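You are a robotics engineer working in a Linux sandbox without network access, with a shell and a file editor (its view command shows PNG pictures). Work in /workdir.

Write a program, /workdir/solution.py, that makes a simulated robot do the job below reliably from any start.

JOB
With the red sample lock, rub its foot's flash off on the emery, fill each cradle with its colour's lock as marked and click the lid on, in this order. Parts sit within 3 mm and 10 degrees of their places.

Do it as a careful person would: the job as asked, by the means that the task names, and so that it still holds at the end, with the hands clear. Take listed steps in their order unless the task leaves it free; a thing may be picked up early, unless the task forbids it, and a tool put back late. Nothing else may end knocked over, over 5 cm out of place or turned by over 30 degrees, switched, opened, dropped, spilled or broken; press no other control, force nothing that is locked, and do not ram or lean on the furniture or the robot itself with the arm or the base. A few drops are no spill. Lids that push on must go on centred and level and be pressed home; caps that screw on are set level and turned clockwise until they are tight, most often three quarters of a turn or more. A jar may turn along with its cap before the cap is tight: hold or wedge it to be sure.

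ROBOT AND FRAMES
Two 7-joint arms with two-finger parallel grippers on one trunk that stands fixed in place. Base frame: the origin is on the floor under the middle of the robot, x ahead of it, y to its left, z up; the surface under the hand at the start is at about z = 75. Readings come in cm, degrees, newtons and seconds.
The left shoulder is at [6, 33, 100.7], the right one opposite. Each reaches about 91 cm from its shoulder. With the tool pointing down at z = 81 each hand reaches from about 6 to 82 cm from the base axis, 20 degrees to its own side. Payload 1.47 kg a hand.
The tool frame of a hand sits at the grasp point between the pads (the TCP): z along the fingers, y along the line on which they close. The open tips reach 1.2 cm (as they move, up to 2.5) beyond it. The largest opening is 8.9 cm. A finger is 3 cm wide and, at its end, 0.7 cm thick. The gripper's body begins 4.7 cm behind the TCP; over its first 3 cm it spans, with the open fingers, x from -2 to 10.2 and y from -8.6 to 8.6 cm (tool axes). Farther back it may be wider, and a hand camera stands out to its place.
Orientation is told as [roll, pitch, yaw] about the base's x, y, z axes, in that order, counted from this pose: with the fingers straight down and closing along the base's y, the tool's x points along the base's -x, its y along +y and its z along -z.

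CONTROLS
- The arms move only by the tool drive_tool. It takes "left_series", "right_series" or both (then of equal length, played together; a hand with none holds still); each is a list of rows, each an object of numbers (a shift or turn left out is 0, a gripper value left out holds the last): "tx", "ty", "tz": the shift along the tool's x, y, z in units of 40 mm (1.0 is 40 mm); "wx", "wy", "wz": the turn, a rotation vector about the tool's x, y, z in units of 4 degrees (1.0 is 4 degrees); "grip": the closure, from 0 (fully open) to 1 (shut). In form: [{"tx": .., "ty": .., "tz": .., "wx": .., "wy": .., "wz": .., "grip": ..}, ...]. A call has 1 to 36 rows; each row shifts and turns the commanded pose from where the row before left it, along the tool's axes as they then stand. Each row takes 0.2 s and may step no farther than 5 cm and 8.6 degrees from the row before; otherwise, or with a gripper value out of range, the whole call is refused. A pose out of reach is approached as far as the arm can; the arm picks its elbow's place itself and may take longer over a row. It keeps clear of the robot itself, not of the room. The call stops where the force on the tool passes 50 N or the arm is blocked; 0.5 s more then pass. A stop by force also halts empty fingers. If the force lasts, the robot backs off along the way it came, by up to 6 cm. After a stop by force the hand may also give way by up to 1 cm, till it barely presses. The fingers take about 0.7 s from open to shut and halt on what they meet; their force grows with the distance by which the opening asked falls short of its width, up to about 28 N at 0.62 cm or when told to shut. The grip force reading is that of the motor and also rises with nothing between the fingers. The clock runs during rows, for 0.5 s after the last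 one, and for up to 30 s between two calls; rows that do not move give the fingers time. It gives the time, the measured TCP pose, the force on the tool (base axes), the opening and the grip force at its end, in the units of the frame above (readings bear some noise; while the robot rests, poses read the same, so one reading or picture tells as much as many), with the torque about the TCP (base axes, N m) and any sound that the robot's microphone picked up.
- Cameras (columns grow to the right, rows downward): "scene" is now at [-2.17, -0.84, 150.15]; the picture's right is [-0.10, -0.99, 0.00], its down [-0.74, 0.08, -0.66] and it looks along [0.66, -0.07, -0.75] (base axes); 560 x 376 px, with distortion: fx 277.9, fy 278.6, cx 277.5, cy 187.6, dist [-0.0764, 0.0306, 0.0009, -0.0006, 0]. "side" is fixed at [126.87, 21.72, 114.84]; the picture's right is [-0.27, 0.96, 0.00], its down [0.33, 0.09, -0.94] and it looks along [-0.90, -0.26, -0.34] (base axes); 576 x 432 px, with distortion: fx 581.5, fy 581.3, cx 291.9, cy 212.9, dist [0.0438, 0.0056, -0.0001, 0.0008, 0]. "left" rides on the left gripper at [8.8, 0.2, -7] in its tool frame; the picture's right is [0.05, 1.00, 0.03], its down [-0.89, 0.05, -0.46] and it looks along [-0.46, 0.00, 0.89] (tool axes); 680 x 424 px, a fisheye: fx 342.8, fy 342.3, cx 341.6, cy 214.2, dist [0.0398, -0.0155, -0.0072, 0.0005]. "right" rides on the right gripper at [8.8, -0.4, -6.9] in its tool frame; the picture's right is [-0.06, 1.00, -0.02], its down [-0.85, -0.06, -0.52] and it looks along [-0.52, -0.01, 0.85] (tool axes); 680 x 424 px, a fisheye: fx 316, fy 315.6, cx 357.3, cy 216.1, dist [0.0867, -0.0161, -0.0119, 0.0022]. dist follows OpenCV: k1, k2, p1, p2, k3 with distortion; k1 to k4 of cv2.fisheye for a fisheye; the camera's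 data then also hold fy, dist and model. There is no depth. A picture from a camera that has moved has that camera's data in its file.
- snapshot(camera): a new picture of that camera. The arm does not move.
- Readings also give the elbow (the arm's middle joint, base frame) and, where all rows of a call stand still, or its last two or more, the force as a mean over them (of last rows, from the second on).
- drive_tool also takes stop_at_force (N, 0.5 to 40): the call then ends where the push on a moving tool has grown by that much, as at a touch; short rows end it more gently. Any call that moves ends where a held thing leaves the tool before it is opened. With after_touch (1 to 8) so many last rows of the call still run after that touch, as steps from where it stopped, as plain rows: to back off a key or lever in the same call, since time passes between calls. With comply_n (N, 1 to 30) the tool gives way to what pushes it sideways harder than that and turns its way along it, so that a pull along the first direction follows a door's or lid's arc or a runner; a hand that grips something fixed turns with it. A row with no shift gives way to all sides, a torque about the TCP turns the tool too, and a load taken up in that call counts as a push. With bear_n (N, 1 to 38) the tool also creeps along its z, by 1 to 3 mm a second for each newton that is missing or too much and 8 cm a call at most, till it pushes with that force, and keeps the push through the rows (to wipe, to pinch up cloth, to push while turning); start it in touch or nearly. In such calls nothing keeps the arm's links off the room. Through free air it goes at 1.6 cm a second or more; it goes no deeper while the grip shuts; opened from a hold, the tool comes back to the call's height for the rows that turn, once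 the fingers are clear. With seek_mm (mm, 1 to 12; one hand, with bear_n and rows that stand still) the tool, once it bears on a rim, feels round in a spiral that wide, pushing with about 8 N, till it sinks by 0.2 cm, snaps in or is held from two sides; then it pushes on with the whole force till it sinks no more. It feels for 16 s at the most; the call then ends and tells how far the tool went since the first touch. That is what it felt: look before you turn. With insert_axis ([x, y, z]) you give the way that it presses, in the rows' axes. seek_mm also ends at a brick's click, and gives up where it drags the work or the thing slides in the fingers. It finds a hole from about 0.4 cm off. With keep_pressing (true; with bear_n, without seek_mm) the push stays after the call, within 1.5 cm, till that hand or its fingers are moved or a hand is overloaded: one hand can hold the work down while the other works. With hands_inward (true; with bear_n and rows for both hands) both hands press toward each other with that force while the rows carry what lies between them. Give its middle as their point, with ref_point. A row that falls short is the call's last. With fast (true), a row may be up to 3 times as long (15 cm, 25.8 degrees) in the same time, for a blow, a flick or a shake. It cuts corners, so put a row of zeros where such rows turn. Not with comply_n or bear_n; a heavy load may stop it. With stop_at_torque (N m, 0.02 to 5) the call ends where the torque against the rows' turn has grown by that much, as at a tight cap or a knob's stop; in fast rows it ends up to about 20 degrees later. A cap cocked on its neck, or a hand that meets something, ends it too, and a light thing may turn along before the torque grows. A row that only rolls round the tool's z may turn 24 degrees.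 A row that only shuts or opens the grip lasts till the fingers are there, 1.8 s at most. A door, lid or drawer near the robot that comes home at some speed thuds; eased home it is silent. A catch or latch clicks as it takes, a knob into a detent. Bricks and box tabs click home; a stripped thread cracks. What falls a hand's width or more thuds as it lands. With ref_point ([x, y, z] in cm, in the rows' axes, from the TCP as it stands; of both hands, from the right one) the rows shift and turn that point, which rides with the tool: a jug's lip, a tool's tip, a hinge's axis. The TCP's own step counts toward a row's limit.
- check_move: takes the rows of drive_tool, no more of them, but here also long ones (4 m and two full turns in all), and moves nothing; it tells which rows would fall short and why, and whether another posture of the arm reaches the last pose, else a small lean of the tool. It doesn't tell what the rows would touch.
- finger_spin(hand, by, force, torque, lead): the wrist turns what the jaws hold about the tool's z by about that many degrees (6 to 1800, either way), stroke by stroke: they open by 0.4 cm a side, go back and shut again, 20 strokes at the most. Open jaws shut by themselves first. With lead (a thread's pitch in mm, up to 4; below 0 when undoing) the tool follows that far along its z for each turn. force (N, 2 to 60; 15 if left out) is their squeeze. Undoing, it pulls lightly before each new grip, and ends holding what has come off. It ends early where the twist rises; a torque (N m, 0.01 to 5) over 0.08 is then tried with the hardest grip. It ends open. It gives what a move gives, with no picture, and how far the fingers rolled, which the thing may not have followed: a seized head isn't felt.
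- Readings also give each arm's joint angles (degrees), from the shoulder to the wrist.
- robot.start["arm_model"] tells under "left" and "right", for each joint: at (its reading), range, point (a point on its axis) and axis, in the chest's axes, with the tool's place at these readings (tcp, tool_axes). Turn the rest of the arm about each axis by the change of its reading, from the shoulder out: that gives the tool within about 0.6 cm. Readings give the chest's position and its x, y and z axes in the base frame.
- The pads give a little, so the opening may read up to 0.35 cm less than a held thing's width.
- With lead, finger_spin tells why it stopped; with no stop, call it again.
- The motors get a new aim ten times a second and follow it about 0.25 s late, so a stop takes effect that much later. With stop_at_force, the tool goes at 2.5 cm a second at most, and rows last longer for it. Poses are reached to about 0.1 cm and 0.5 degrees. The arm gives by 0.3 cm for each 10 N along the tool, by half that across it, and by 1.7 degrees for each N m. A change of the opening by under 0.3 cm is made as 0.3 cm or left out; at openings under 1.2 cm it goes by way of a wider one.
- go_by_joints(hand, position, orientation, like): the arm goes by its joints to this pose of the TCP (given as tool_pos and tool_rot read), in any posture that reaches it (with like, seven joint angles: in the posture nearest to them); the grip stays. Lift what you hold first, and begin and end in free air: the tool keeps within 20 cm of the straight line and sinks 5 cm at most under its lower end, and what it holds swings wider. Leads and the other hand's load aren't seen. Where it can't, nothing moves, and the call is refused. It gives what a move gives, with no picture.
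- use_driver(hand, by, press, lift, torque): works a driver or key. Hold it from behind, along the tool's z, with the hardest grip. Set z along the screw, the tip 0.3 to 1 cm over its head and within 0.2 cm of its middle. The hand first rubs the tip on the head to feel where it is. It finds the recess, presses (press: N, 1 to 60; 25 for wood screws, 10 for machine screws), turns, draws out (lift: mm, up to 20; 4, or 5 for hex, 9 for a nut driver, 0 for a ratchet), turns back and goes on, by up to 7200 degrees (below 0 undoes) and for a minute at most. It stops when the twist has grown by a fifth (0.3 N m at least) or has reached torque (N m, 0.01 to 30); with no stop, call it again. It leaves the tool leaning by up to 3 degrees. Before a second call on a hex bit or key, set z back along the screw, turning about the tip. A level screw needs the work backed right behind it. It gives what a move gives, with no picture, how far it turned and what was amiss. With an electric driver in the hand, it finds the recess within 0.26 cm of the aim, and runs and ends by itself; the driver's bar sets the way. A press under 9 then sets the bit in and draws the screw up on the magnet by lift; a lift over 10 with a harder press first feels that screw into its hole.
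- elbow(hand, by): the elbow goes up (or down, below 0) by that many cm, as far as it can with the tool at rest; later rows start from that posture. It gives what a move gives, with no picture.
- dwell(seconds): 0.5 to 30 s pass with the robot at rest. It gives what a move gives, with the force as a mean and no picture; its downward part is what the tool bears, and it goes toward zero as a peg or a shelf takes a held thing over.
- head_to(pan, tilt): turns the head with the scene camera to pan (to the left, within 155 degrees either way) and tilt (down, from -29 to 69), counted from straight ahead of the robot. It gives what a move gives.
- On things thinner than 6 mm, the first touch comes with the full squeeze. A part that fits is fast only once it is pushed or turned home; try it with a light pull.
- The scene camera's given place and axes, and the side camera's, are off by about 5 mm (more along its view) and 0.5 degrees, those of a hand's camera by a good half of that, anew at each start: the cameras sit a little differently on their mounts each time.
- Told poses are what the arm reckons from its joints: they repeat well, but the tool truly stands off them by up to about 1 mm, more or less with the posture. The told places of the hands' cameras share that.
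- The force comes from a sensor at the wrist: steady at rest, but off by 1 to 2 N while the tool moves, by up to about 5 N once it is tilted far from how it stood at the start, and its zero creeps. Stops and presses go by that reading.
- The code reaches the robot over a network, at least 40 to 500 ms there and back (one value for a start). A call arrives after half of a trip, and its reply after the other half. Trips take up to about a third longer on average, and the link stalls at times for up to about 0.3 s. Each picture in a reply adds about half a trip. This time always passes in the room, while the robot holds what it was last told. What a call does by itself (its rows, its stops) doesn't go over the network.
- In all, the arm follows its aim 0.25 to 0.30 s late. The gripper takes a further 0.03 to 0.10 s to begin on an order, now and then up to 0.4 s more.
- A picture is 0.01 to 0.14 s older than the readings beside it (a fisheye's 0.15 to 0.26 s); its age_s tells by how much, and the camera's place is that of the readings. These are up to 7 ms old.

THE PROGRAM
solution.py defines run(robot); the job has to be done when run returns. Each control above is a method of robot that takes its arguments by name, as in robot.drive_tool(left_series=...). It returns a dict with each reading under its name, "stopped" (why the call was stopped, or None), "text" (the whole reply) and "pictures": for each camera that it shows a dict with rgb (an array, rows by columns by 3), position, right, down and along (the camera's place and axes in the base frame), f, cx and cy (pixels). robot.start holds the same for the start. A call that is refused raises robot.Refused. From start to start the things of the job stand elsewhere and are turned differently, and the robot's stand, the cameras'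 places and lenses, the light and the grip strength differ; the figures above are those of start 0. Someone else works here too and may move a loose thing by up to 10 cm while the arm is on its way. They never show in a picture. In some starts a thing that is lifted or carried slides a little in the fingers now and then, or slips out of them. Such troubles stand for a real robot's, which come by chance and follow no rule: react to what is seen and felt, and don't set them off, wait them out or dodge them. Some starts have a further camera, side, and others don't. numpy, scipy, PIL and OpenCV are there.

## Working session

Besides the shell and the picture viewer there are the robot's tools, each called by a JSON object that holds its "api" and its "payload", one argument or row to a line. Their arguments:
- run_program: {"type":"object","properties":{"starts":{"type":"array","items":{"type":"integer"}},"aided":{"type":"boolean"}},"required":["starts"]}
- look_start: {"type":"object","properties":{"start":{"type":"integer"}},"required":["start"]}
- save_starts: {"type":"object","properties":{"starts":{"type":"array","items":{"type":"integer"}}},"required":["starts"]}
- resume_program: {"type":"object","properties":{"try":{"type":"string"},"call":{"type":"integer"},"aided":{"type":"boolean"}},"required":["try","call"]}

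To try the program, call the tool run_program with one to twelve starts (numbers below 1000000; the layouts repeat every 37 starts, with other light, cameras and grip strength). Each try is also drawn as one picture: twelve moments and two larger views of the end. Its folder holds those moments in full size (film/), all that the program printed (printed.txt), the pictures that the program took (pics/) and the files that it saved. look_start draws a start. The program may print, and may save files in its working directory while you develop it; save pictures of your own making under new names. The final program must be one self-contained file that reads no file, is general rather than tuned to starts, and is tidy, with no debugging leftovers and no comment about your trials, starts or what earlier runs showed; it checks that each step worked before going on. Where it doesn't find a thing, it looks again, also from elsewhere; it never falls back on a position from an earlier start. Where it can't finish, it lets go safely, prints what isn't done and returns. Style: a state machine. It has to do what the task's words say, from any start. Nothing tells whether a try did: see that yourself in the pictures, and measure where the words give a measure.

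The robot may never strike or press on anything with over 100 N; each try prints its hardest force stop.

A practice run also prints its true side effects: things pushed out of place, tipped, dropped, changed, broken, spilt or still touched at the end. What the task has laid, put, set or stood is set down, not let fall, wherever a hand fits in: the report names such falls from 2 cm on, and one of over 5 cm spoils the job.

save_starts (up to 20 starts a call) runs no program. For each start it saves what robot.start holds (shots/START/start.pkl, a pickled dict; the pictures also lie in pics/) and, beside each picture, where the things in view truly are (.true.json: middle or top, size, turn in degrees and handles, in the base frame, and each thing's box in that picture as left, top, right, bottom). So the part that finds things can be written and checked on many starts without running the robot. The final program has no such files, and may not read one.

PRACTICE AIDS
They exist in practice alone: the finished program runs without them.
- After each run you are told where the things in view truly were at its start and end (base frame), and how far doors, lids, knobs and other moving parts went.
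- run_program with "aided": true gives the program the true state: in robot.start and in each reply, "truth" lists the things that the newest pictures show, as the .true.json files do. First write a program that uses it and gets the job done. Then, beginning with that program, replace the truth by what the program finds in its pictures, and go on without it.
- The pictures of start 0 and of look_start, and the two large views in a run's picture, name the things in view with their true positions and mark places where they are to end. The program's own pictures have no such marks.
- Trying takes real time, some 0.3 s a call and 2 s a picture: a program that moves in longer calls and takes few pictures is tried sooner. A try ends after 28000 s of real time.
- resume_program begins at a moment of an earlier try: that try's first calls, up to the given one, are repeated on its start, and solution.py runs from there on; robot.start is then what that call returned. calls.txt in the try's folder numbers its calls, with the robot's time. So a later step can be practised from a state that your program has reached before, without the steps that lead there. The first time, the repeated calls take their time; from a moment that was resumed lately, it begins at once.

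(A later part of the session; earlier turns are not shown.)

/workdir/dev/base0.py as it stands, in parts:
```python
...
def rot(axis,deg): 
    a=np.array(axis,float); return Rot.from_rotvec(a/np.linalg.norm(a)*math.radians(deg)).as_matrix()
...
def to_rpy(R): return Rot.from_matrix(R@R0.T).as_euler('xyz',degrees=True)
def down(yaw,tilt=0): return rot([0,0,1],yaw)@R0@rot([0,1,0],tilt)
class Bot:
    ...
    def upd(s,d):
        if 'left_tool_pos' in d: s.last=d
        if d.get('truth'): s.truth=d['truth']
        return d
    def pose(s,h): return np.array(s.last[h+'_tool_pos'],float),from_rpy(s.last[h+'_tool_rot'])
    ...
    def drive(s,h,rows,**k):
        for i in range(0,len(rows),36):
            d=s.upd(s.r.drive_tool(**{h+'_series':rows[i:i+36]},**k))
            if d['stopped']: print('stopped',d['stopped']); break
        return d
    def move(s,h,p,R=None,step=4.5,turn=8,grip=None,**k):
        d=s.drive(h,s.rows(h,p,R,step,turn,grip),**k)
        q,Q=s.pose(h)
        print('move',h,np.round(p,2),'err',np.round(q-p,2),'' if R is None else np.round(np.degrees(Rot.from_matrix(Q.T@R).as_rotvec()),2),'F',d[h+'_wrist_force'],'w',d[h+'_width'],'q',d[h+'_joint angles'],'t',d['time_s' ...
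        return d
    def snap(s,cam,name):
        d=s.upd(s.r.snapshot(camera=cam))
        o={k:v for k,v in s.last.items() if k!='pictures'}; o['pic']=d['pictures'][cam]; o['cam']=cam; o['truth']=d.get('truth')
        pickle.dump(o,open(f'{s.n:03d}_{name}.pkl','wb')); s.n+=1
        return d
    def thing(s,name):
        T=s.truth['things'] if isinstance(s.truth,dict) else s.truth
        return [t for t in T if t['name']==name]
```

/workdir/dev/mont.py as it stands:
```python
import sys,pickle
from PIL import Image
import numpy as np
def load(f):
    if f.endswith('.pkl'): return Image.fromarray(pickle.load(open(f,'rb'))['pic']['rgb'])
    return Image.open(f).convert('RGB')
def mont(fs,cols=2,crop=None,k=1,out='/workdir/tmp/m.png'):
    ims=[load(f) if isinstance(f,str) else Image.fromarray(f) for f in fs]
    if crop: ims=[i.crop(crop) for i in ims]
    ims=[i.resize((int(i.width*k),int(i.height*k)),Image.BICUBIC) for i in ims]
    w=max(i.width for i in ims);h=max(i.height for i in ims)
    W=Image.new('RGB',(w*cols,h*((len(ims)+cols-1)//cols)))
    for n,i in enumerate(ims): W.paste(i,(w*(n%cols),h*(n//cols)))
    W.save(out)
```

View /workdir/tmp/m.png

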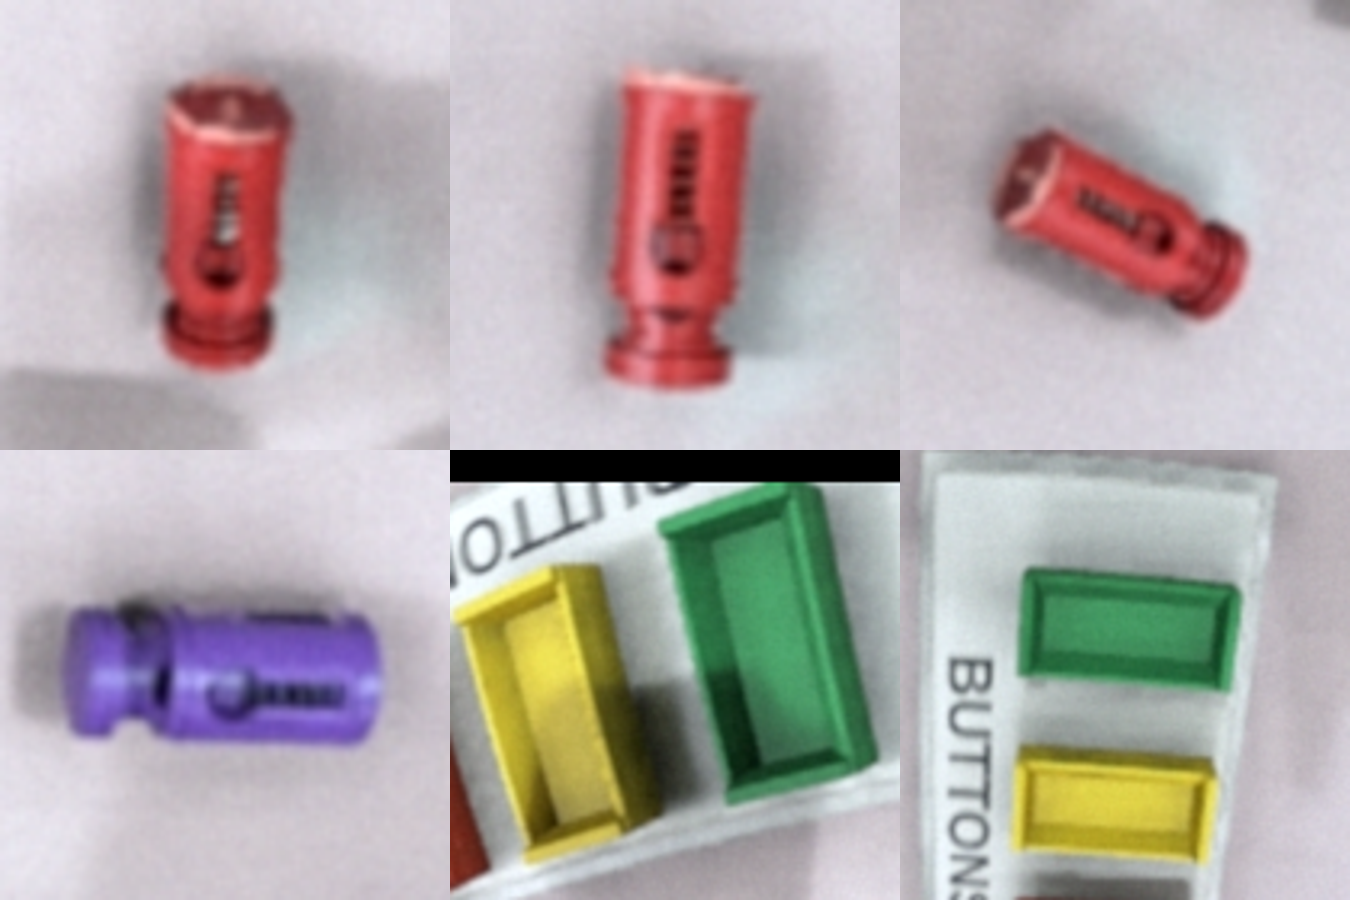

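```bash
cd /workdir && cat > dev/kin0.py <<'E'
def skew(a): return np.array([[0,-a[2],a[1]],[a[2],0,-a[0]],[-a[1],a[0],0.]])
class Arm:
    def __init__(s,start,h):
        m=start['arm_model'][h]; C=np.array(start['chest axes']).T; o=np.array(start['chest position'])
        s.at=np.radians(m['at']); s.lo,s.hi=np.radians(m['range']).T
        s.pt=np.array(m['point'])@C.T+o; s.ax=np.array(m['axis'])@C.T; s.ax/=np.linalg.norm(s.ax,axis=1)[:,None]
        s.tcp=C@m['tcp']+o; s.R=C@np.array(m['tool_axes']).T
        s.K=np.array([skew(a) for a in s.ax]); s.K2=s.K@s.K; s.sign=np.sign(s.ax[0,2])
    def fk(s,q):
        q=np.atleast_2d(q); n=len(q); d=q-s.at
        R=np.broadcast_to(np.eye(3),(n,3,3)); t=np.zeros((n,3)); P=[];A=[]
        for j in range(7):
            p=R@s.pt[j]+t; P.append(p); A.append(R@s.ax[j])
            R=R@(np.eye(3)+np.sin(d[:,j])[:,None,None]*s.K[j]+(1-np.cos(d[:,j]))[:,None,None]*s.K2[j])
            t=p-R@s.pt[j]
        return R@s.tcp+t,R@s.R,np.stack(P,1),np.stack(A,1)
    def ik(s,p,R,q,it=60,rest=True):
        q=np.atleast_2d(q).copy(); n=len(q); p=np.broadcast_to(p,(n,3)); R=np.broadcast_to(R,(n,3,3)); m=np.radians(6)
        for i in range(it):
            c,C,P,A=s.fk(q)
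            e=np.c_[(p-c)/30,Rot.from_matrix(R@C.transpose(0,2,1)).as_rotvec()]
            J=np.concatenate([np.cross(A,c[:,None]-P)/30,A],2).transpose(0,2,1)
            z=np.zeros_like(q)
            if rest and i<it-15: z[:,2]=-0.2*q[:,2]
            dq=z+(J.transpose(0,2,1)@np.linalg.solve(J@J.transpose(0,2,1)+1e-3*np.eye(6),(e-(J@z[...,None])[...,0])[...,None]))[...,0]
            dq*=np.minimum(1,.4/(np.abs(dq).max(1)+1e-9))[:,None]
            q+=dq; q[:,6]=(q[:,6]+np.pi)%(2*np.pi)-np.pi
            q[:,:6]=np.clip(q[:,:6],s.lo[:6]+m,s.hi[:6]-m)
        return q,np.linalg.norm(e,axis=1)<2e-3
    def seed(s,p,q5=0,q6=70):
        az=math.atan2(p[1]-s.pt[0,1],p[0]-s.pt[0,0])
        return np.r_[az*s.sign,np.radians([20,0,90,q5,q6,0])]
def goj(b,arms,h,p,R,q5=0,q=None):
    a=arms[h]
    if q is None:
        q,ok=a.ik(np.array(p,float),R,a.seed(p,q5)); q=q[0]
        if not ok[0]: print('no ik',p); return None
    try: d=b.upd(b.r.go_by_joints(hand=h,position=[float(v) for v in p],orientation=[float(v) for v in to_rpy(R)],like=[float(v) for v in np.degrees(q)]))
    except b.r.Refused as e: print('refused',e,np.degrees(q).round()); return None
    c,C=b.pose(h)
    print('goj',h,np.round(p,1),'err',np.round(c-p,2),np.round(np.degrees(Rot.from_matrix(C.T@R).as_rotvec()),2),'want',np.degrees(q).round(),'got',d[h+'_joint angles'],d['time_s'],d['stopped'])
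    return d
E
cat > dev/e2.py <<'E'
def run(robot):
    b=Bot(robot); h='left'; arms={k:Arm(robot.start,k) for k in ('left','right')}
    pl=b.thing('sample plinth')[0]; em=b.thing('emery pad')[0]; lid=b.thing('case lid')[0]; rb=b.thing('red lock button')[0]
    z0=pl['foot_top_z'][0]
    def view(h,c,yaw,tilt,dist,name):
        R=down(yaw,tilt)
        cam=np.array([8.8,0,-7]); al=np.array([-.47,0,.88])
        p=np.array(c)-R@(cam+al*dist); p[2]=max(p[2],z0+6)
        if goj(b,arms,h,p+[0,0,5],R) is None: return
        d=b.move(h,p,R); d=b.snap(h,name); b.move(h,p+[0,0,5],R); return d
    goj(b,arms,'left',[50,22,92],down(90)); b.drive('left',[{'grip':0.88}]); print(b.last['left_width'])
    view('right',[50,22,91],90,-30,18,'fing')
    b.snap('side','side')
    goj(b,arms,'right',[30,-35,105],down(-90))
    b.drive('left',[{'grip':0.7}]); print(b.last['left_width'])
    for dy,t,dd in [(90,0,16),(90,25,14),(90,-35,17),(180,0,16),(180,-35,20),(270,0,16),(270,-35,17),(0,0,16),(0,25,14)]:
        view(h,pl['centre'],pl['yaw']+dy,t,dd,'pl')
    goj(b,arms,h,[38,40,z0+8],down(-90))
    b.move(h,[38,40,z0+3.2],down(-90))
    d=b.move(h,[38,40,z0+2],down(-90),step=0.1,stop_at_force=3); print(d['text'])
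    d=b.upd(robot.dwell(seconds=1)); print(d['left_tool_pos'],d['left_wrist_force'])
    b.snap(h,'touch')
    b.move(h,[38,40,z0+12],down(-90))
E
cat dev/base0.py dev/kin0.py dev/e2.py > solution.py; python3 -c "
exec(open('solution.py').read())
st=pickle.load(open('shots/4/start.pkl','rb'))
for h in ['left','right']:
  a=Arm(st,h)
  for p,y in [([50,22,92],90),([38,40,80],-90),([30,-35,105],-90)]:
    q,ok=a.ik(np.array(p,float),down(y),a.seed(p)); print(h,p,np.degrees(q).round(),ok)
"
```

```text
left [50, 22, 92] [[ 14.   0.   0. 125.  -0.  55. -76.]] [ True]
left [38, 40, 80] [[-12.  -8.  -0. 158.  -0.  30.  78.]] [ True]
left [30, -35, 105] [[ 71.  65.  -1.   6.   1. 108. 160.]] [False]
right [50, 22, 92] [[ 51.  63.  -0.  28.   0.  89. 141.]] [ True]
right [38, 40, 80] [[ 66.  88.  -0.   3.   0.  87. -24.]] [False]
right [30, -35, 105] [[ -4. -48.  -1. 142.  -0.  86. -94.]] [ True]
```

{"api": "run_program", "payload": {
  "starts": [4],
  "aided": true
}}

```text
start 4: the program ran to its end; ended at 74 s after 48 calls; force stops 0; side effects: none; picture: runs/005_start4/film.png
truly, at the start (base frame, cm): sample lock middle [54.3, 45.6, 76.4], turned -55.0 degrees; sample lock middle [43.7, 29.5, 76.4], turned -79.0 degrees; sample lock middle [46.1, 18.5, 76.4], turned -160.0 degrees; sample lock middle [48.8, 47.2, 76.4], turned -139.0 degrees; sample lock middle [44.3, 36.6, 76.4], turned -24.0 degrees; case lid middle [52.7, 9.4, 77.2], turned 102.0 degrees; yellow lock button middle [46.4, 17.4, 76.4], slid to -0.0 (shut 0.0, open 0.4); purple lock button middle [49.5, 46.4, 76.4], slid to -0.0 (shut 0.0, open 0.4); orange lock button middle [44.7, 37.7, 76.4], slid to -0.0 (shut 0.0, open 0.4); emery pad middle [50.7, 55.6, 76.5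], turned -127.0 degrees; red lock button middle [55.2, 46.2, 76.4], slid to -0.0 (shut 0.0, open 0.4); mug middle [64.9, -8.8, 80.5], turned -139.0 degrees; sample plinth middle [55.5, 34.3, 76.8], turned -42.0 degrees; green lock button middle [44.8, 29.7, 76.4], slid to -0.0 (shut 0.0, open 0.4); lid middle [77.8, -9.5, 96.8], turned 91.0 degrees; bowl middle [74.2, 4.4, 78.2], turned 34.0 degrees
truly, at the end (base frame, cm): sample lock middle [54.3, 45.6, 76.4], turned -55.0 degrees; sample lock middle [43.7, 29.5, 76.4], turned -79.0 degrees; sample lock middle [46.1, 18.5, 76.4], turned -160.0 degrees; sample lock middle [48.8, 47.2, 76.4], turned -139.0 degrees; sample lock middle [44.3, 36.6, 76.4], turned -24.0 degrees; case lid middle [52.7, 9.4, 77.2], turned 102.0 degrees; orange lock button middle [44.7, 37.7, 76.4], slid to -0.0 (shut 0.0, open 0.4); green lock button middle [44.8, 29.7, 76.4], slid to -0.0 (shut 0.0, open 0.4); purple lock button middle [49.5, 46.4, 76.4], slid to -0.0 (shut 0.0, open 0.4); red lock button middle [55.2, 46.2, 76.4], slid to -0.0 (shut 0.0, open 0.4); sample plinth middle [55.5, 34.3, 76.8], turned -42.0 degrees; emery pad middle [50.7, 55.6, 76.5], turned -127.0 degrees; yellow lock button middle [46.4, 17.4, 76.4], slid to -0.0 (shut 0.0, open 0.4); springless cord lock middle [68.6, 40.8, 76.4], turned 63.0 degrees; cord lock button middle [69.1, 41.8, 76.4], slid to -0.0 (shut 0.0, open 0.4); cord lock button middle [70.3, 37.2, 76.4], slid to -0.0 (shut 0.0, open 0.4)
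truly, parts that move: yellow lock button slides from 0 (shut) to 4 (open) mm: -0 at the start, -0 to -0 on the way, -0 at the end; purple lock button slides from 0 (shut) to 4 (open) mm: -0 at the start, -0 to -0 on the way, -0 at the end; orange lock button slides from 0 (shut) to 4 (open) mm: -0 at the start, -0 to -0 on the way, -0 at the end; red lock button slides from 0 (shut) to 4 (open) mm: -0 at the start, -0 to -0 on the way, -0 at the end; green lock button slides from 0 (shut) to 4 (open) mm: -0 at the start, -0 to -0 on the way, -0 at the end; cord lock button slides from 0 (shut) to 4 (open) mm: -0 at the start, -0 to -0 on the way, -0 at the end
4 83.88] err [-0.03 -0.03 -0.06] [ 0.1 -0.3 -0.1] F [0.1, -0.4, -0.4] w 2.62 q [2.3, 16.3, -2.7, 118.9, 0.6, 44.9, 137.1] t 56.6 []
move left [56.45 33.44 88.88] err [-0.06  0.05  0.05] [-0.2  0.   0.4] F [-0.4, 0.1, -0.2] w 2.62 q [2.3, 11.5, -3.1, 116.1, 0.9, 52.5, 137.1] t 58.5 []
goj left [58.7 31.4 86.8] err [ 0.05 -0.04 -0.02] [ 0.02 -0.    0.18] want [  8.  33.  -0.  87. -14.  81. 150.] got [8.9, 33.3, -1.4, 86.7, -13.2, 81.2, 150.2] 60.3 None
move left [58.67 31.45 81.8 ] err [-0.07  0.03  0.03] [ 0.02 -0.    0.18] F [0.1, 0.0, 0.3] w 2.62 q [9.0, 36.7, -1.8, 89.6, -13.3, 75.0, 151.4] t 61.6 []
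move left [58.67 31.45 86.8 ] err [-0.03  0.01  0.01] [ 0.01 -0.   -0.45] F [-0.2, 0.2, -0.3] w 2.7 q [9.4, 33.0, -2.1, 87.0, -12.9, 81.1, 149.3] t 63.5 []
goj left [38.  40.  83.8] err [-0.01  0.    0.02] [-0.  -0.2  0.1] want [-12. -15.  -0. 156.  -0.  39.  78.] got [-12.4, -14.6, 0.1, 155.9, -0.3, 38.7, 78.0] 66.1 None
move left [38. 40. 79.] err [-0.07 -0.03 -0.02] [-0.2  0.4 -0. ] F [0.1, -0.4, -0.1] w 2.7 q [-12.2, -5.6, -0.2, 157.8, 0.7, 28.0, 76.9] t 67.4 []
stopped stopped in row 9 (left hand): the force on the tool changed by as much as was asked; the commanded pose now lies on the row's line, as far along as the tool got
move left [38.  40.  77.8] err [ 0.07 -0.02  0.5 ] [0. 0. 0.] F [-0.3, 0.3, 0.5] w 2.7 q [-12.3, -4.1, 0.0, 157.9, 0.0, 26.1, 77.7] t 70.0 []
time_s: 70.0
left_tool_pos: [38.07, 39.98, 78.3]
left_tool_rot: [0.0, 0.0, -90.0]
left_wrist_force: [-0.3, 0.3, 0.5]
left_moment: [-0.05, -0.04, 0.01]
left_width: 2.7
left_grip_force: 0.1
left_joint angles: [-12.3, -4.1, 0.0, 157.9, 0.0, 26.1, 77.7]
left_elbow: [9.1, 33.69, 130.29]
right_tool_pos: [30.0, -35.01, 104.99]
right_tool_rot: [0.0, 0.0, -90.0]
right_wrist_force: [0.0, 0.0, 0.1]
right_moment: [0.0, 0.01, 0.0]
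right_width: 8.89
right_grip_force: 0.2
right_joint angles: [-2.1, -47.9, -1.7, 141.7, -1.3, 86.1, -93.1]
right_elbow: [-12.19, -32.49, 124.18]
left joints allow a turn about the tool's z of: [250.0, -100.0]
chest position: [0.0, 0.02, 100.7]
chest axes: [[1.0, 0.0, 0.0], [0.0, 1.0, 0.0], [0.0, 0.0, 1.0]]
head pan, tilt: [20.5, 50.5]
stopped in row 9 (left hand): the force on the tool changed by as much as was asked; the commanded pose now lies on the row's line, as far along as the tool got
[38.08, 39.98, 78.31] [-0.3, 0.5, 0.4]
move left [38.  40.  87.8] err [-0.03 -0.01  0.03] [ 0.2  0.  -0. ] F [0.4, 0.1, -0.2] w 2.62 q [-12.4, -20.6, 0.1, 153.2, 0.0, 47.2, 77.7] t 74.1 []
```

```bash
cd /workdir && grep -v "^move" runs/005_start4/printed.txt | head -16 | cut -c1-200; ls runs/005_start4/*.pkl; python3 -c "
import sys,glob; sys.path.insert(0,'dev')
from mont import *
d='runs/005_start4/'
F=sorted(glob.glob(d+'*.pkl'))
mont([F[0],F[1],F[4],F[6],F[8],F[-1]])
"
```

```text
goj left [50 22 92] err [ 0.   -0.03 -0.05] [ 0.2 -0.1 -0.1] want [ 14.   0.   0. 125.  -0.  55. -76.] got [-2.2, 0.2, 16.3, 124.9, 0.0, 55.1, -76.1] 5.5 None
1.06
refused it found no way there; nothing moved [ 43.  23.  -0.  83.  27.  55. 121.]
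goj right [ 30 -35 105] err [-0.03 -0.06 -0.06] [ 0.2 -0.1 -0.1] want [ -4. -48.  -1. 142.  -0.  86. -94.] got [-2.2, -48.1, -1.8, 142.0, -1.3, 85.9, -93.2] 10.7 None
2.62
goj left [56.4 35.3 88.9] err [0.03 0.03 0.01] [0.  0.  0.2] want [  -3.   11.    0.  116.   -0.   52. -134.] got [-5.4, 11.5, 3.0, 116.2, -0.7, 52.3, -133.9] 14.6 None
goj left [58.4 37.5 86.8] err [0.04 0.01 0.04] [-0.1  0.1 -0. ] want [ -11.   32.    0.   88.   15.   80. -148.] got [-12.4, 32.1, 1.4, 88.5, 14.1, 79.9, -148.1] 19.8 None
goj left [52.9 31.4 88.8] err [-0.03 -0.09  0.  ] [-0.14  0.    0.08] want [ 11.  -1.   0. 139. -56.  36. -77.] got [9.1, -1.2, 1.4, 138.9, -56.0, 36.1, -76.5] 25.8 None
goj left [54.5 35.2 88.9] err [0.01 0.05 0.03] [-0.1 -0.2  0.1] want [ -3.   8.   0. 120.  -0.  51. -45.] got [0.8, 8.2, -3.5, 120.6, 0.7, 51.1, -45.0] 31.3 None
goj left [60.4 29.9 90.1] err [0.03 0.06 0.02] [0.11 0.1  0.16] want [ 11.  46.   0.  63. -17. 102. -30.] got [12.1, 45.8, -1.5, 62.4, -16.5, 102.4, -30.1] 36.9 None
goj left [54.6 33.3 88.9] err [-0.01  0.03 -0.06] [0.  0.1 0.2] want [ -0.   8.  -0. 120.   0.  51.  48.] got [2.0, 8.4, -2.5, 120.4, 0.6, 51.2, 47.3] 43.0 None
goj left [58.1 37.2 88.8] err [-0.    0.02 -0.03] [-0.  -0.4 -0. ] want [-14.  39.  -0.  76.  19.  95.  31.] got [-14.7, 38.3, 1.7, 77.1, 18.0, 93.9, 31.4] 48.4 None
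goj left [56.5 33.4 88.9] err [ 0.02 -0.    0.01] [-0.   0.2 -0.1] want [ -0.  12.  -0. 116.   0.  52. 137.] got [1.9, 11.5, -2.6, 116.3, 0.8, 52.1, 136.8] 55.0 None
goj left [58.7 31.4 86.8] err [ 0.05 -0.04 -0.02] [ 0.02 -0.    0.18] want [  8.  33.  -0.  87. -14.  81. 150.] got [8.9, 33.3, -1.4, 86.7, -13.2, 81.2, 150.2] 60.3 None
goj left [38.  40.  83.8] err [-0.01  0.    0.02] [-0.  -0.2  0.1] want [-12. -15.  -0. 156.  -0.  39.  78.] got [-12.4, -14.6, 0.1, 155.9, -0.3, 38.7, 78.0] 66.1 None
stopped stopped in row 9 (left hand): the force on the tool changed by as much as was asked; the commanded pose now lies on the row's line, as far along as the tool got
runs/005_start4/000_side.pkl
runs/005_start4/001_pl.pkl
runs/005_start4/002_pl.pkl
runs/005_start4/003_pl.pkl
runs/005_start4/004_pl.pkl
runs/005_start4/005_pl.pkl
runs/005_start4/006_pl.pkl
runs/005_start4/007_pl.pkl
runs/005_start4/008_pl.pkl
runs/005_start4/009_pl.pkl
runs/005_start4/010_touch.pkl
```

View /workdir/tmp/m.png

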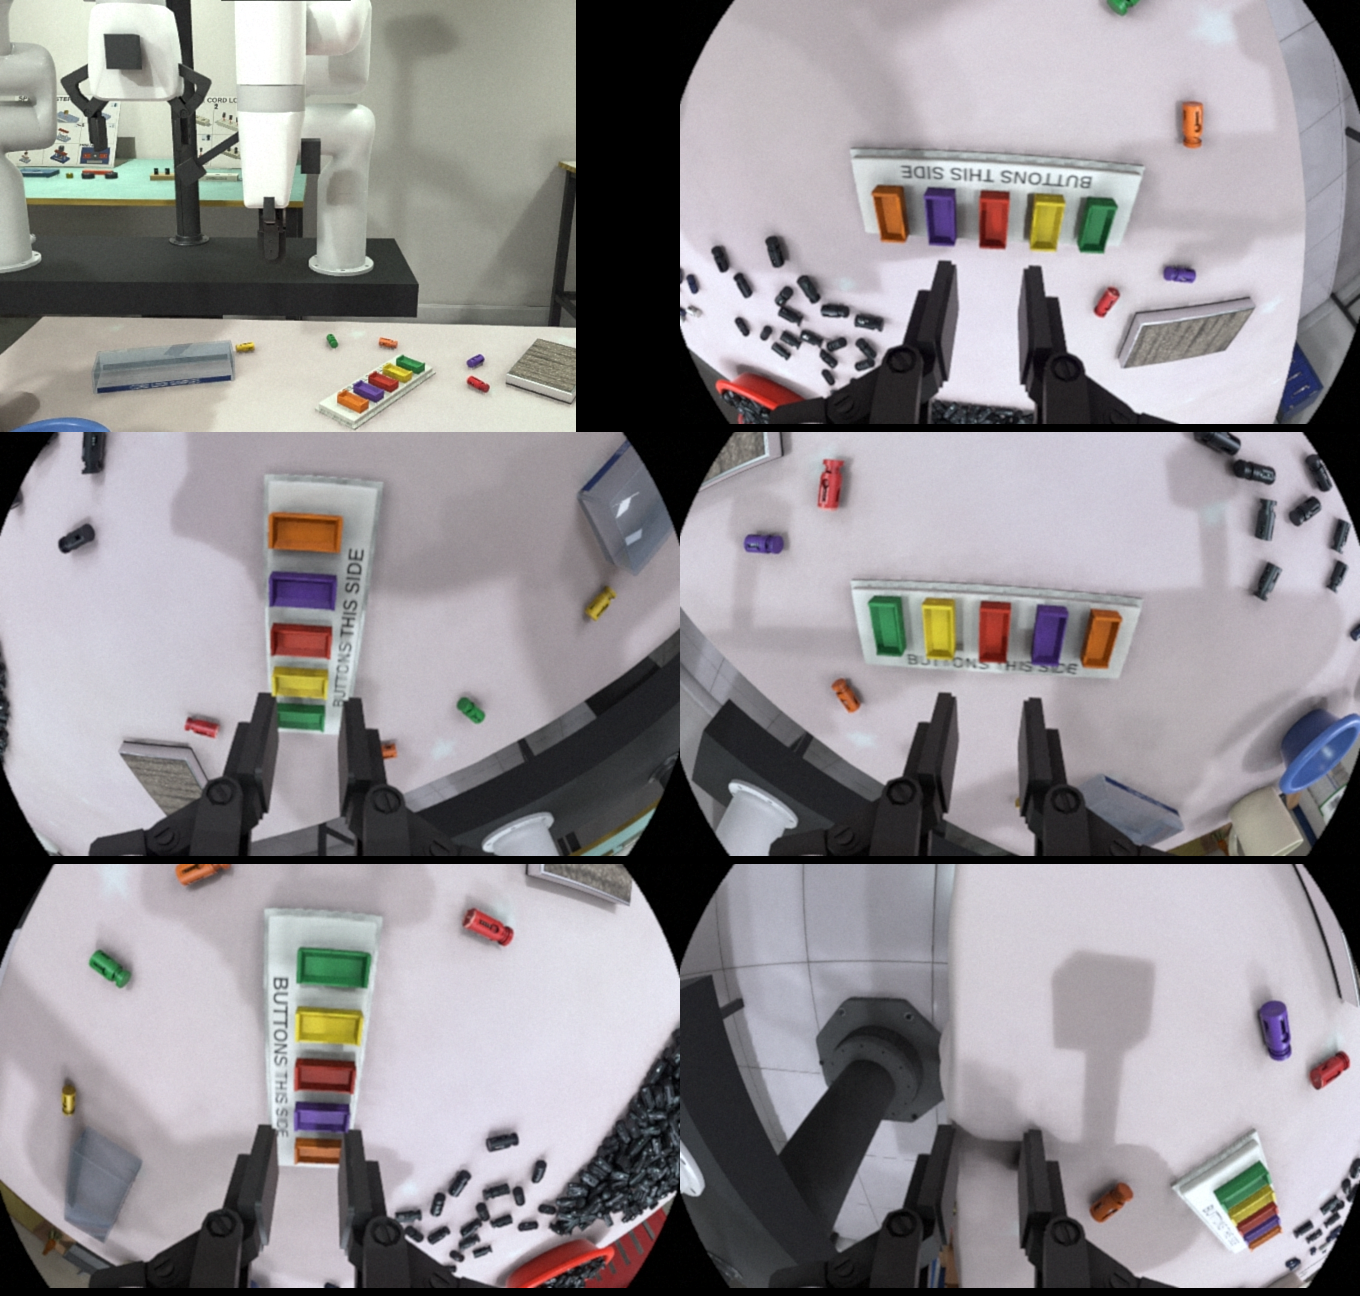

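```bash
cd /workdir && cat > dev/cam0.py <<'E'
class Cam:
    def __init__(s,pic):
        s.rgb=np.asarray(pic['rgb']); s.o=np.array(pic['position'],float)
        M=np.array([pic['right'],pic['down'],pic['along']],float).T; u,_,v=np.linalg.svd(M); s.R=u@v
        s.f=np.array([pic['f'],pic.get('fy',pic['f'])]); s.c=np.array([pic['cx'],pic['cy']]); s.d=np.array(pic.get('dist',[0]*5),float); s.fish=pic.get('model')=='fisheye'
    def proj(s,P):
        X=(np.asarray(P,float)-s.o)@s.R; d=s.d
        if s.fish:
            r=np.hypot(X[...,0],X[...,1])+1e-12; t=np.arctan2(r,X[...,2]); t2=t*t
            k=t*(1+t2*(d[0]+t2*(d[1]+t2*(d[2]+t2*d[3]))))/r
            return X[...,:2]*k[...,None]*s.f+s.c
        x=X[...,0]/X[...,2]; y=X[...,1]/X[...,2]; r2=x*x+y*y; k=1+r2*(d[0]+r2*(d[1]+r2*d[4]))
        return np.stack([x*k+2*d[2]*x*y+d[3]*(r2+2*x*x),y*k+d[2]*(r2+2*y*y)+2*d[3]*x*y],-1)*s.f+s.c
    def ray(s,uv):
        uv=np.asarray(uv,float); K=np.array([[s.f[0],0,s.c[0]],[0,s.f[1],s.c[1]],[0,0,1]])
        n=(cv2.fisheye.undistortPoints(uv.reshape(-1,1,2),K,s.d) if s.fish else cv2.undistortPoints(uv.reshape(-1,1,2),K,s.d)).reshape(uv.shape)
        v=np.concatenate([n,np.ones(n.shape[:-1]+(1,))],-1)@s.R.T
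        return v/np.linalg.norm(v,axis=-1,keepdims=True)
    def plane(s,c,ex,ey,hx,hy,res):
        xs=np.arange(-hx,hx,res); ys=np.arange(hy,-hy,-res)
        P=np.array(c)+xs[None,:,None]*np.array(ex)+ys[:,None,None]*np.array(ey)
        uv=s.proj(P).astype(np.float32)
        return cv2.remap(s.rgb,uv[...,0],uv[...,1],cv2.INTER_CUBIC)
E
python3 -c "
import sys,glob; sys.path.insert(0,'dev')
from mont import *
d='runs/005_start4/'
F=sorted(glob.glob(d+'*.pkl'))
def c(f,x,y,r=45,g=1): return (255*(np.array(load(f).crop((x-r,y-r,x+r,y+r)).resize((600,600),Image.BICUBIC))/255.)**g).astype(np.uint8)
mont([c(F[0],272,225,45,.5),c(F[0],375,390,60),c(F[4],310,150,75),c(F[6],300,200,75)])
"
```

```text
(no output)
```

View /workdir/tmp/m.png

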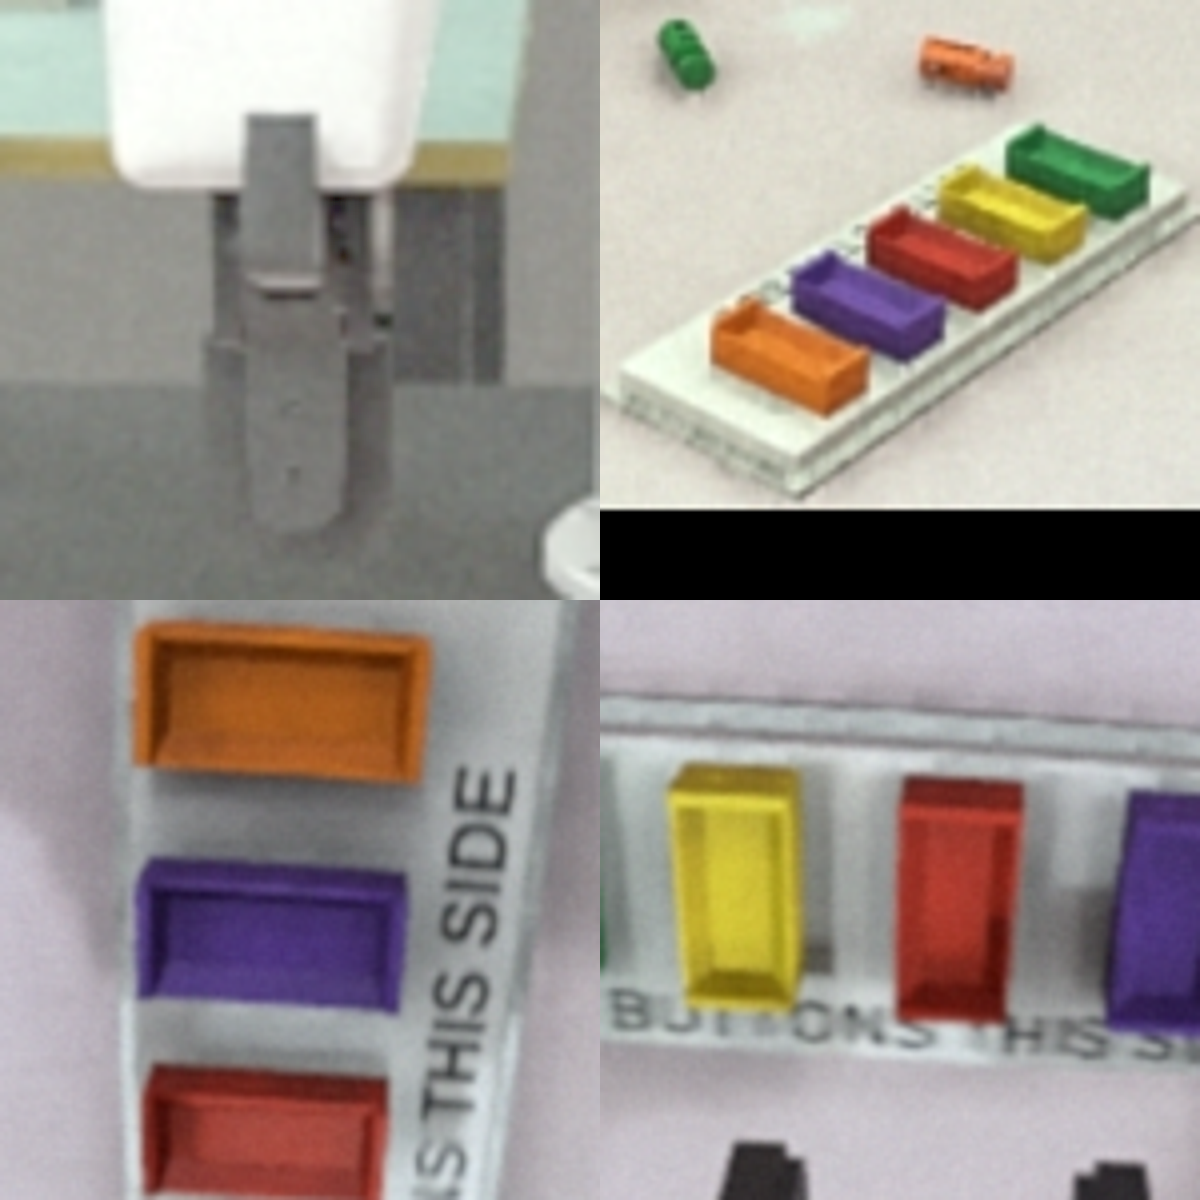

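```bash
cd /workdir && cat > dev/fit0.py <<'E'
from scipy.optimize import least_squares
from scipy import ndimage
import copy
def box(x0,x1,y0,y1,z0,z1): return np.array([[x,y,z] for x in (x0,x1) for y in (y0,y1) for z in (z0,z1)],float)
def drum(x0,x1,r,n=20):
    a=np.arange(n)*2*np.pi/n
    return np.array([[x,r*math.cos(t),r*math.sin(t)] for x in (x0,x1) for t in a])
def outline(cam,parts,gap=2.5):
    """returns part idx, vertex i, vertex j, frac, normal"""
    mid=np.concatenate(parts).mean(0)-cam.o; mid/=np.linalg.norm(mid); ex=np.cross(cam.R[:,1],mid); ex/=np.linalg.norm(ex); B=np.array([ex,np.cross(mid,ex),mid]).T
    def flat(P): X=(P-cam.o)@B; return X[...,:2]/X[...,2:]*cam.f[0]
    H=[];
    for V in parts:
        u=flat(V); h=cv2.convexHull(u.astype(np.float32),returnPoints=False)[:,0]
        e=u[np.roll(h,-1)]-u[h]; L=np.linalg.norm(e,axis=1)+1e-9; n=np.c_[e[:,1],-e[:,0]]/L[:,None]
        H.append((h,L,n,(n*u[h]).sum(1)))
    out=[];off=0
    for k,(V,(h,L,n,c)) in enumerate(zip(parts,H)):
        cs=np.r_[0,np.cumsum(L)]; t=np.arange(gap/2,cs[-1],gap); e=np.searchsorted(cs,t)-1; f=(t-cs[e])/L[e]
        i,j=h[e],np.roll(h,-1)[e]; P=V[i]+(V[j]-V[i])*f[:,None]; u=flat(P)+n[e]*1.5
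        ok=np.ones(len(t),bool)
        for m,(h2,L2,n2,c2) in enumerate(H):
            if m!=k: ok&=(u@n2.T-c2).max(1)>0
        tg=cam.proj(P+(V[j]-V[i])*1e-3)-cam.proj(P); tg/=np.linalg.norm(tg,axis=1)[:,None]
        out.append(np.c_[np.full(len(t),k),i+off,j+off,f,tg[:,1],-tg[:,0]][ok]); off+=len(V)
    o=np.concatenate(out); return o[:,0].astype(int),o[:,1].astype(int),o[:,2].astype(int),o[:,3:4],o[:,4:]
def search(ch,uv,n,r):
    t=np.arange(-r-1,r+1.01,.5); S=uv[:,None]+n[:,None]*t[None,:,None]
    v=ndimage.map_coordinates(ch,[S[...,1],S[...,0]],order=1,mode='nearest')
    g=-ndimage.gaussian_filter1d(v,1.2,axis=1,order=1,mode='nearest')*2
    k=g[:,2:-2].argmax(1)+2; a=np.arange(len(k)); l,m,rr=g[a,k-1],g[a,k],g[a,k+1]
    d=t[k]+.5*np.clip(.5*(l-rr)/(l-2*m+rr-1e-9),-.5,.5)
    ok=(m>=l)&(m>=rr)&(uv[:,0]>4)&(uv[:,1]>4)&(uv[:,0]<ch.shape[1]-5)&(uv[:,1]<ch.shape[0]-5)
    return d,np.where(ok,m,0)
def shifted(cam,e):
    c=copy.copy(cam); c.o=cam.o+cam.R@e[:3]; c.R=cam.R@Rot.from_rotvec(np.radians(e[3:6])).as_matrix(); return c
AX={'red':[1,-.6,-.4],'orange':[1,0,-1],'yellow':[.5,.5,-1],'green':[-.8,1,-.2],'purple':[.1,-1,.9]}
E
cat > tmp/cal.py <<'E'
import sys,glob; sys.path.insert(0,'dev')
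for f in ['base0','cam0','fit0']: exec(open(f'dev/{f}.py').read())
from mont import *
D=[pickle.load(open(f,'rb')) for f in sorted(glob.glob('runs/005_start4/*_pl.pkl'))+sorted(glob.glob('runs/004_start4/00[068]*.pkl'))]
cams=[Cam(d['pic']) for d in D]
order=['green','yellow','red','purple','orange']
locks={'red':(54.3,45.6,-55),'green':(43.7,29.5,-79),'yellow':(46.1,18.5,-160),'purple':(48.8,47.2,-139),'orange':(44.3,36.6,-24)}
names='x y z yaw pitch w y0 y1 hb hs th r L1 rn L2 L3 rh zl'.split()
x=np.r_[55.5,34.3,75.8,-42,2.7,.75,-1,2.1,.9,1.7,.2,.52,.8,.37,1.15,1.5,.5,.53,np.zeros(6),np.array([(a,b,c+90) for a,b,c in locks.values()]).ravel()]
def model(x):
    X,Y,Z,yaw,pitch,w,y0,y1,hb,hs,th,r,L1,rn,L2,L3,rh,zl=x[:18]; P=[];C=[]
    for k in range(5):
        c=(k-2)*pitch
        for V in (box(c-w,c+w,y0,y1,hb,hs),box(c-w,c+w,y0,y0+th,hs,1.9),box(c-w,c+w,y1-th,y1,hs,1.9)): P.append(V@rot([0,0,1],yaw).T+[X,Y,Z]); C.append(order[k])
    G=[(P,C)]
    for k,c in enumerate(locks):
        a,b,t=x[24+3*k:27+3*k]
        G.append(([V@rot([0,0,1],t).T+[a,b,Z+zl] for V in (drum(-L1,L1,r),drum(L1,L2,rn),drum(L2,L3,rh))],[c]*3))
    return G
for it in range(8):
    obs=[];G=model(x);ims=[]
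    for ci,cam in enumerate(cams):
        c=shifted(cam,x[18:24]); dark=cv2.dilate((cam.rgb.max(2)<60).astype(np.uint8)*(np.arange(424)>250)[:,None].astype(np.uint8),np.ones((9,9)))
        im=cv2.resize(cam.rgb,None,fx=4,fy=4,interpolation=cv2.INTER_CUBIC)
        for gi,(P,C) in enumerate(G):
            V=np.concatenate(P)
            if np.linalg.norm(V.mean(0)-c.o)>24: continue
            k,i,j,f,n=outline(c,P); uv=c.proj(V[i]+(V[j]-V[i])*f); d=np.zeros(len(k)); m=d.copy()
            for col in set(C):
                s=np.array(C)[k]==col
                if s.any(): d[s],m[s]=search(cam.rgb@np.array(AX[col],float),uv[s],n[s],[7,5,3,2,2,2,2,2][it])
            ok=(m>6)&(dark[np.clip(uv[:,1].astype(int),0,423),np.clip(uv[:,0].astype(int),0,679)]==0)
            if ok.sum()<10: continue
            obs.append((ci,gi,i[ok],j[ok],f[ok],n[ok],(uv+n*d[:,None])[ok]))
            for p,q in zip(uv[ok],obs[-1][-1]): cv2.circle(im,tuple((p*4+2).astype(int)),1,(0,0,0),-1); cv2.circle(im,tuple((q*4+2).astype(int)),1,(0,255,255),-1)
        ims.append(im)
    def res(x):
        Vs=[np.concatenate(P) for P,C in model(x)]; cs=[shifted(c,x[18:24]) for c in cams]
        return np.concatenate([((cs[ci].proj(Vs[g][i]+(Vs[g][j]-Vs[g][i])*f)-t)*n).sum(1) for ci,g,i,j,f,n,t in obs])
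    free=np.ones(len(x),bool)
    if it<2: free[4:18]=False
    def r2(y): z=x.copy(); z[free]=y; return res(z)
    x[free]=least_squares(r2,x[free],loss='cauchy',f_scale=1 if it<3 else .5,max_nfev=15).x
    print(it,np.median(np.abs(res(x))))
print(dict(zip(names,x.round(3).tolist()))); print(x[18:24].round(3)); print(x[24:].reshape(5,3).round(2))
mont([ims[5][600:1000,700:1900],ims[3][300:1000,900:1700],ims[10][400:1000,1100:2000]],cols=2)
E
python3 tmp/cal.py
```

```text
0 1.006380826802979
1 0.9576077437225795
2 0.40156138278985226
3 0.408497825254884
4 0.42516434775387685
5 0.42627387156287705
6 0.42338703730926125
7 0.42288150577071476
{'x': 40.071, 'y': 17.288, 'z': 75.841, 'yaw': -42.243, 'pitch': 2.8, 'w': 0.718, 'y0': 22.027, 'y1': 25.111, 'hb': 0.953, 'hs': 1.835, 'th': 0.184, 'r': 0.51, 'L1': 0.808, 'rn': 0.387, 'L2': 1.269, 'L3': 1.484, 'rh': 0.488, 'zl': 0.539}
[ 0.152 -0.166 -0.242  0.35   0.235  0.192]
[[ 54.3   45.53  35.08]
 [ 43.62  29.54  10.93]
 [ 45.95  18.39 -69.34]
 [ 48.77  47.28 -49.03]
 [ 44.25  36.66  65.47]]
```

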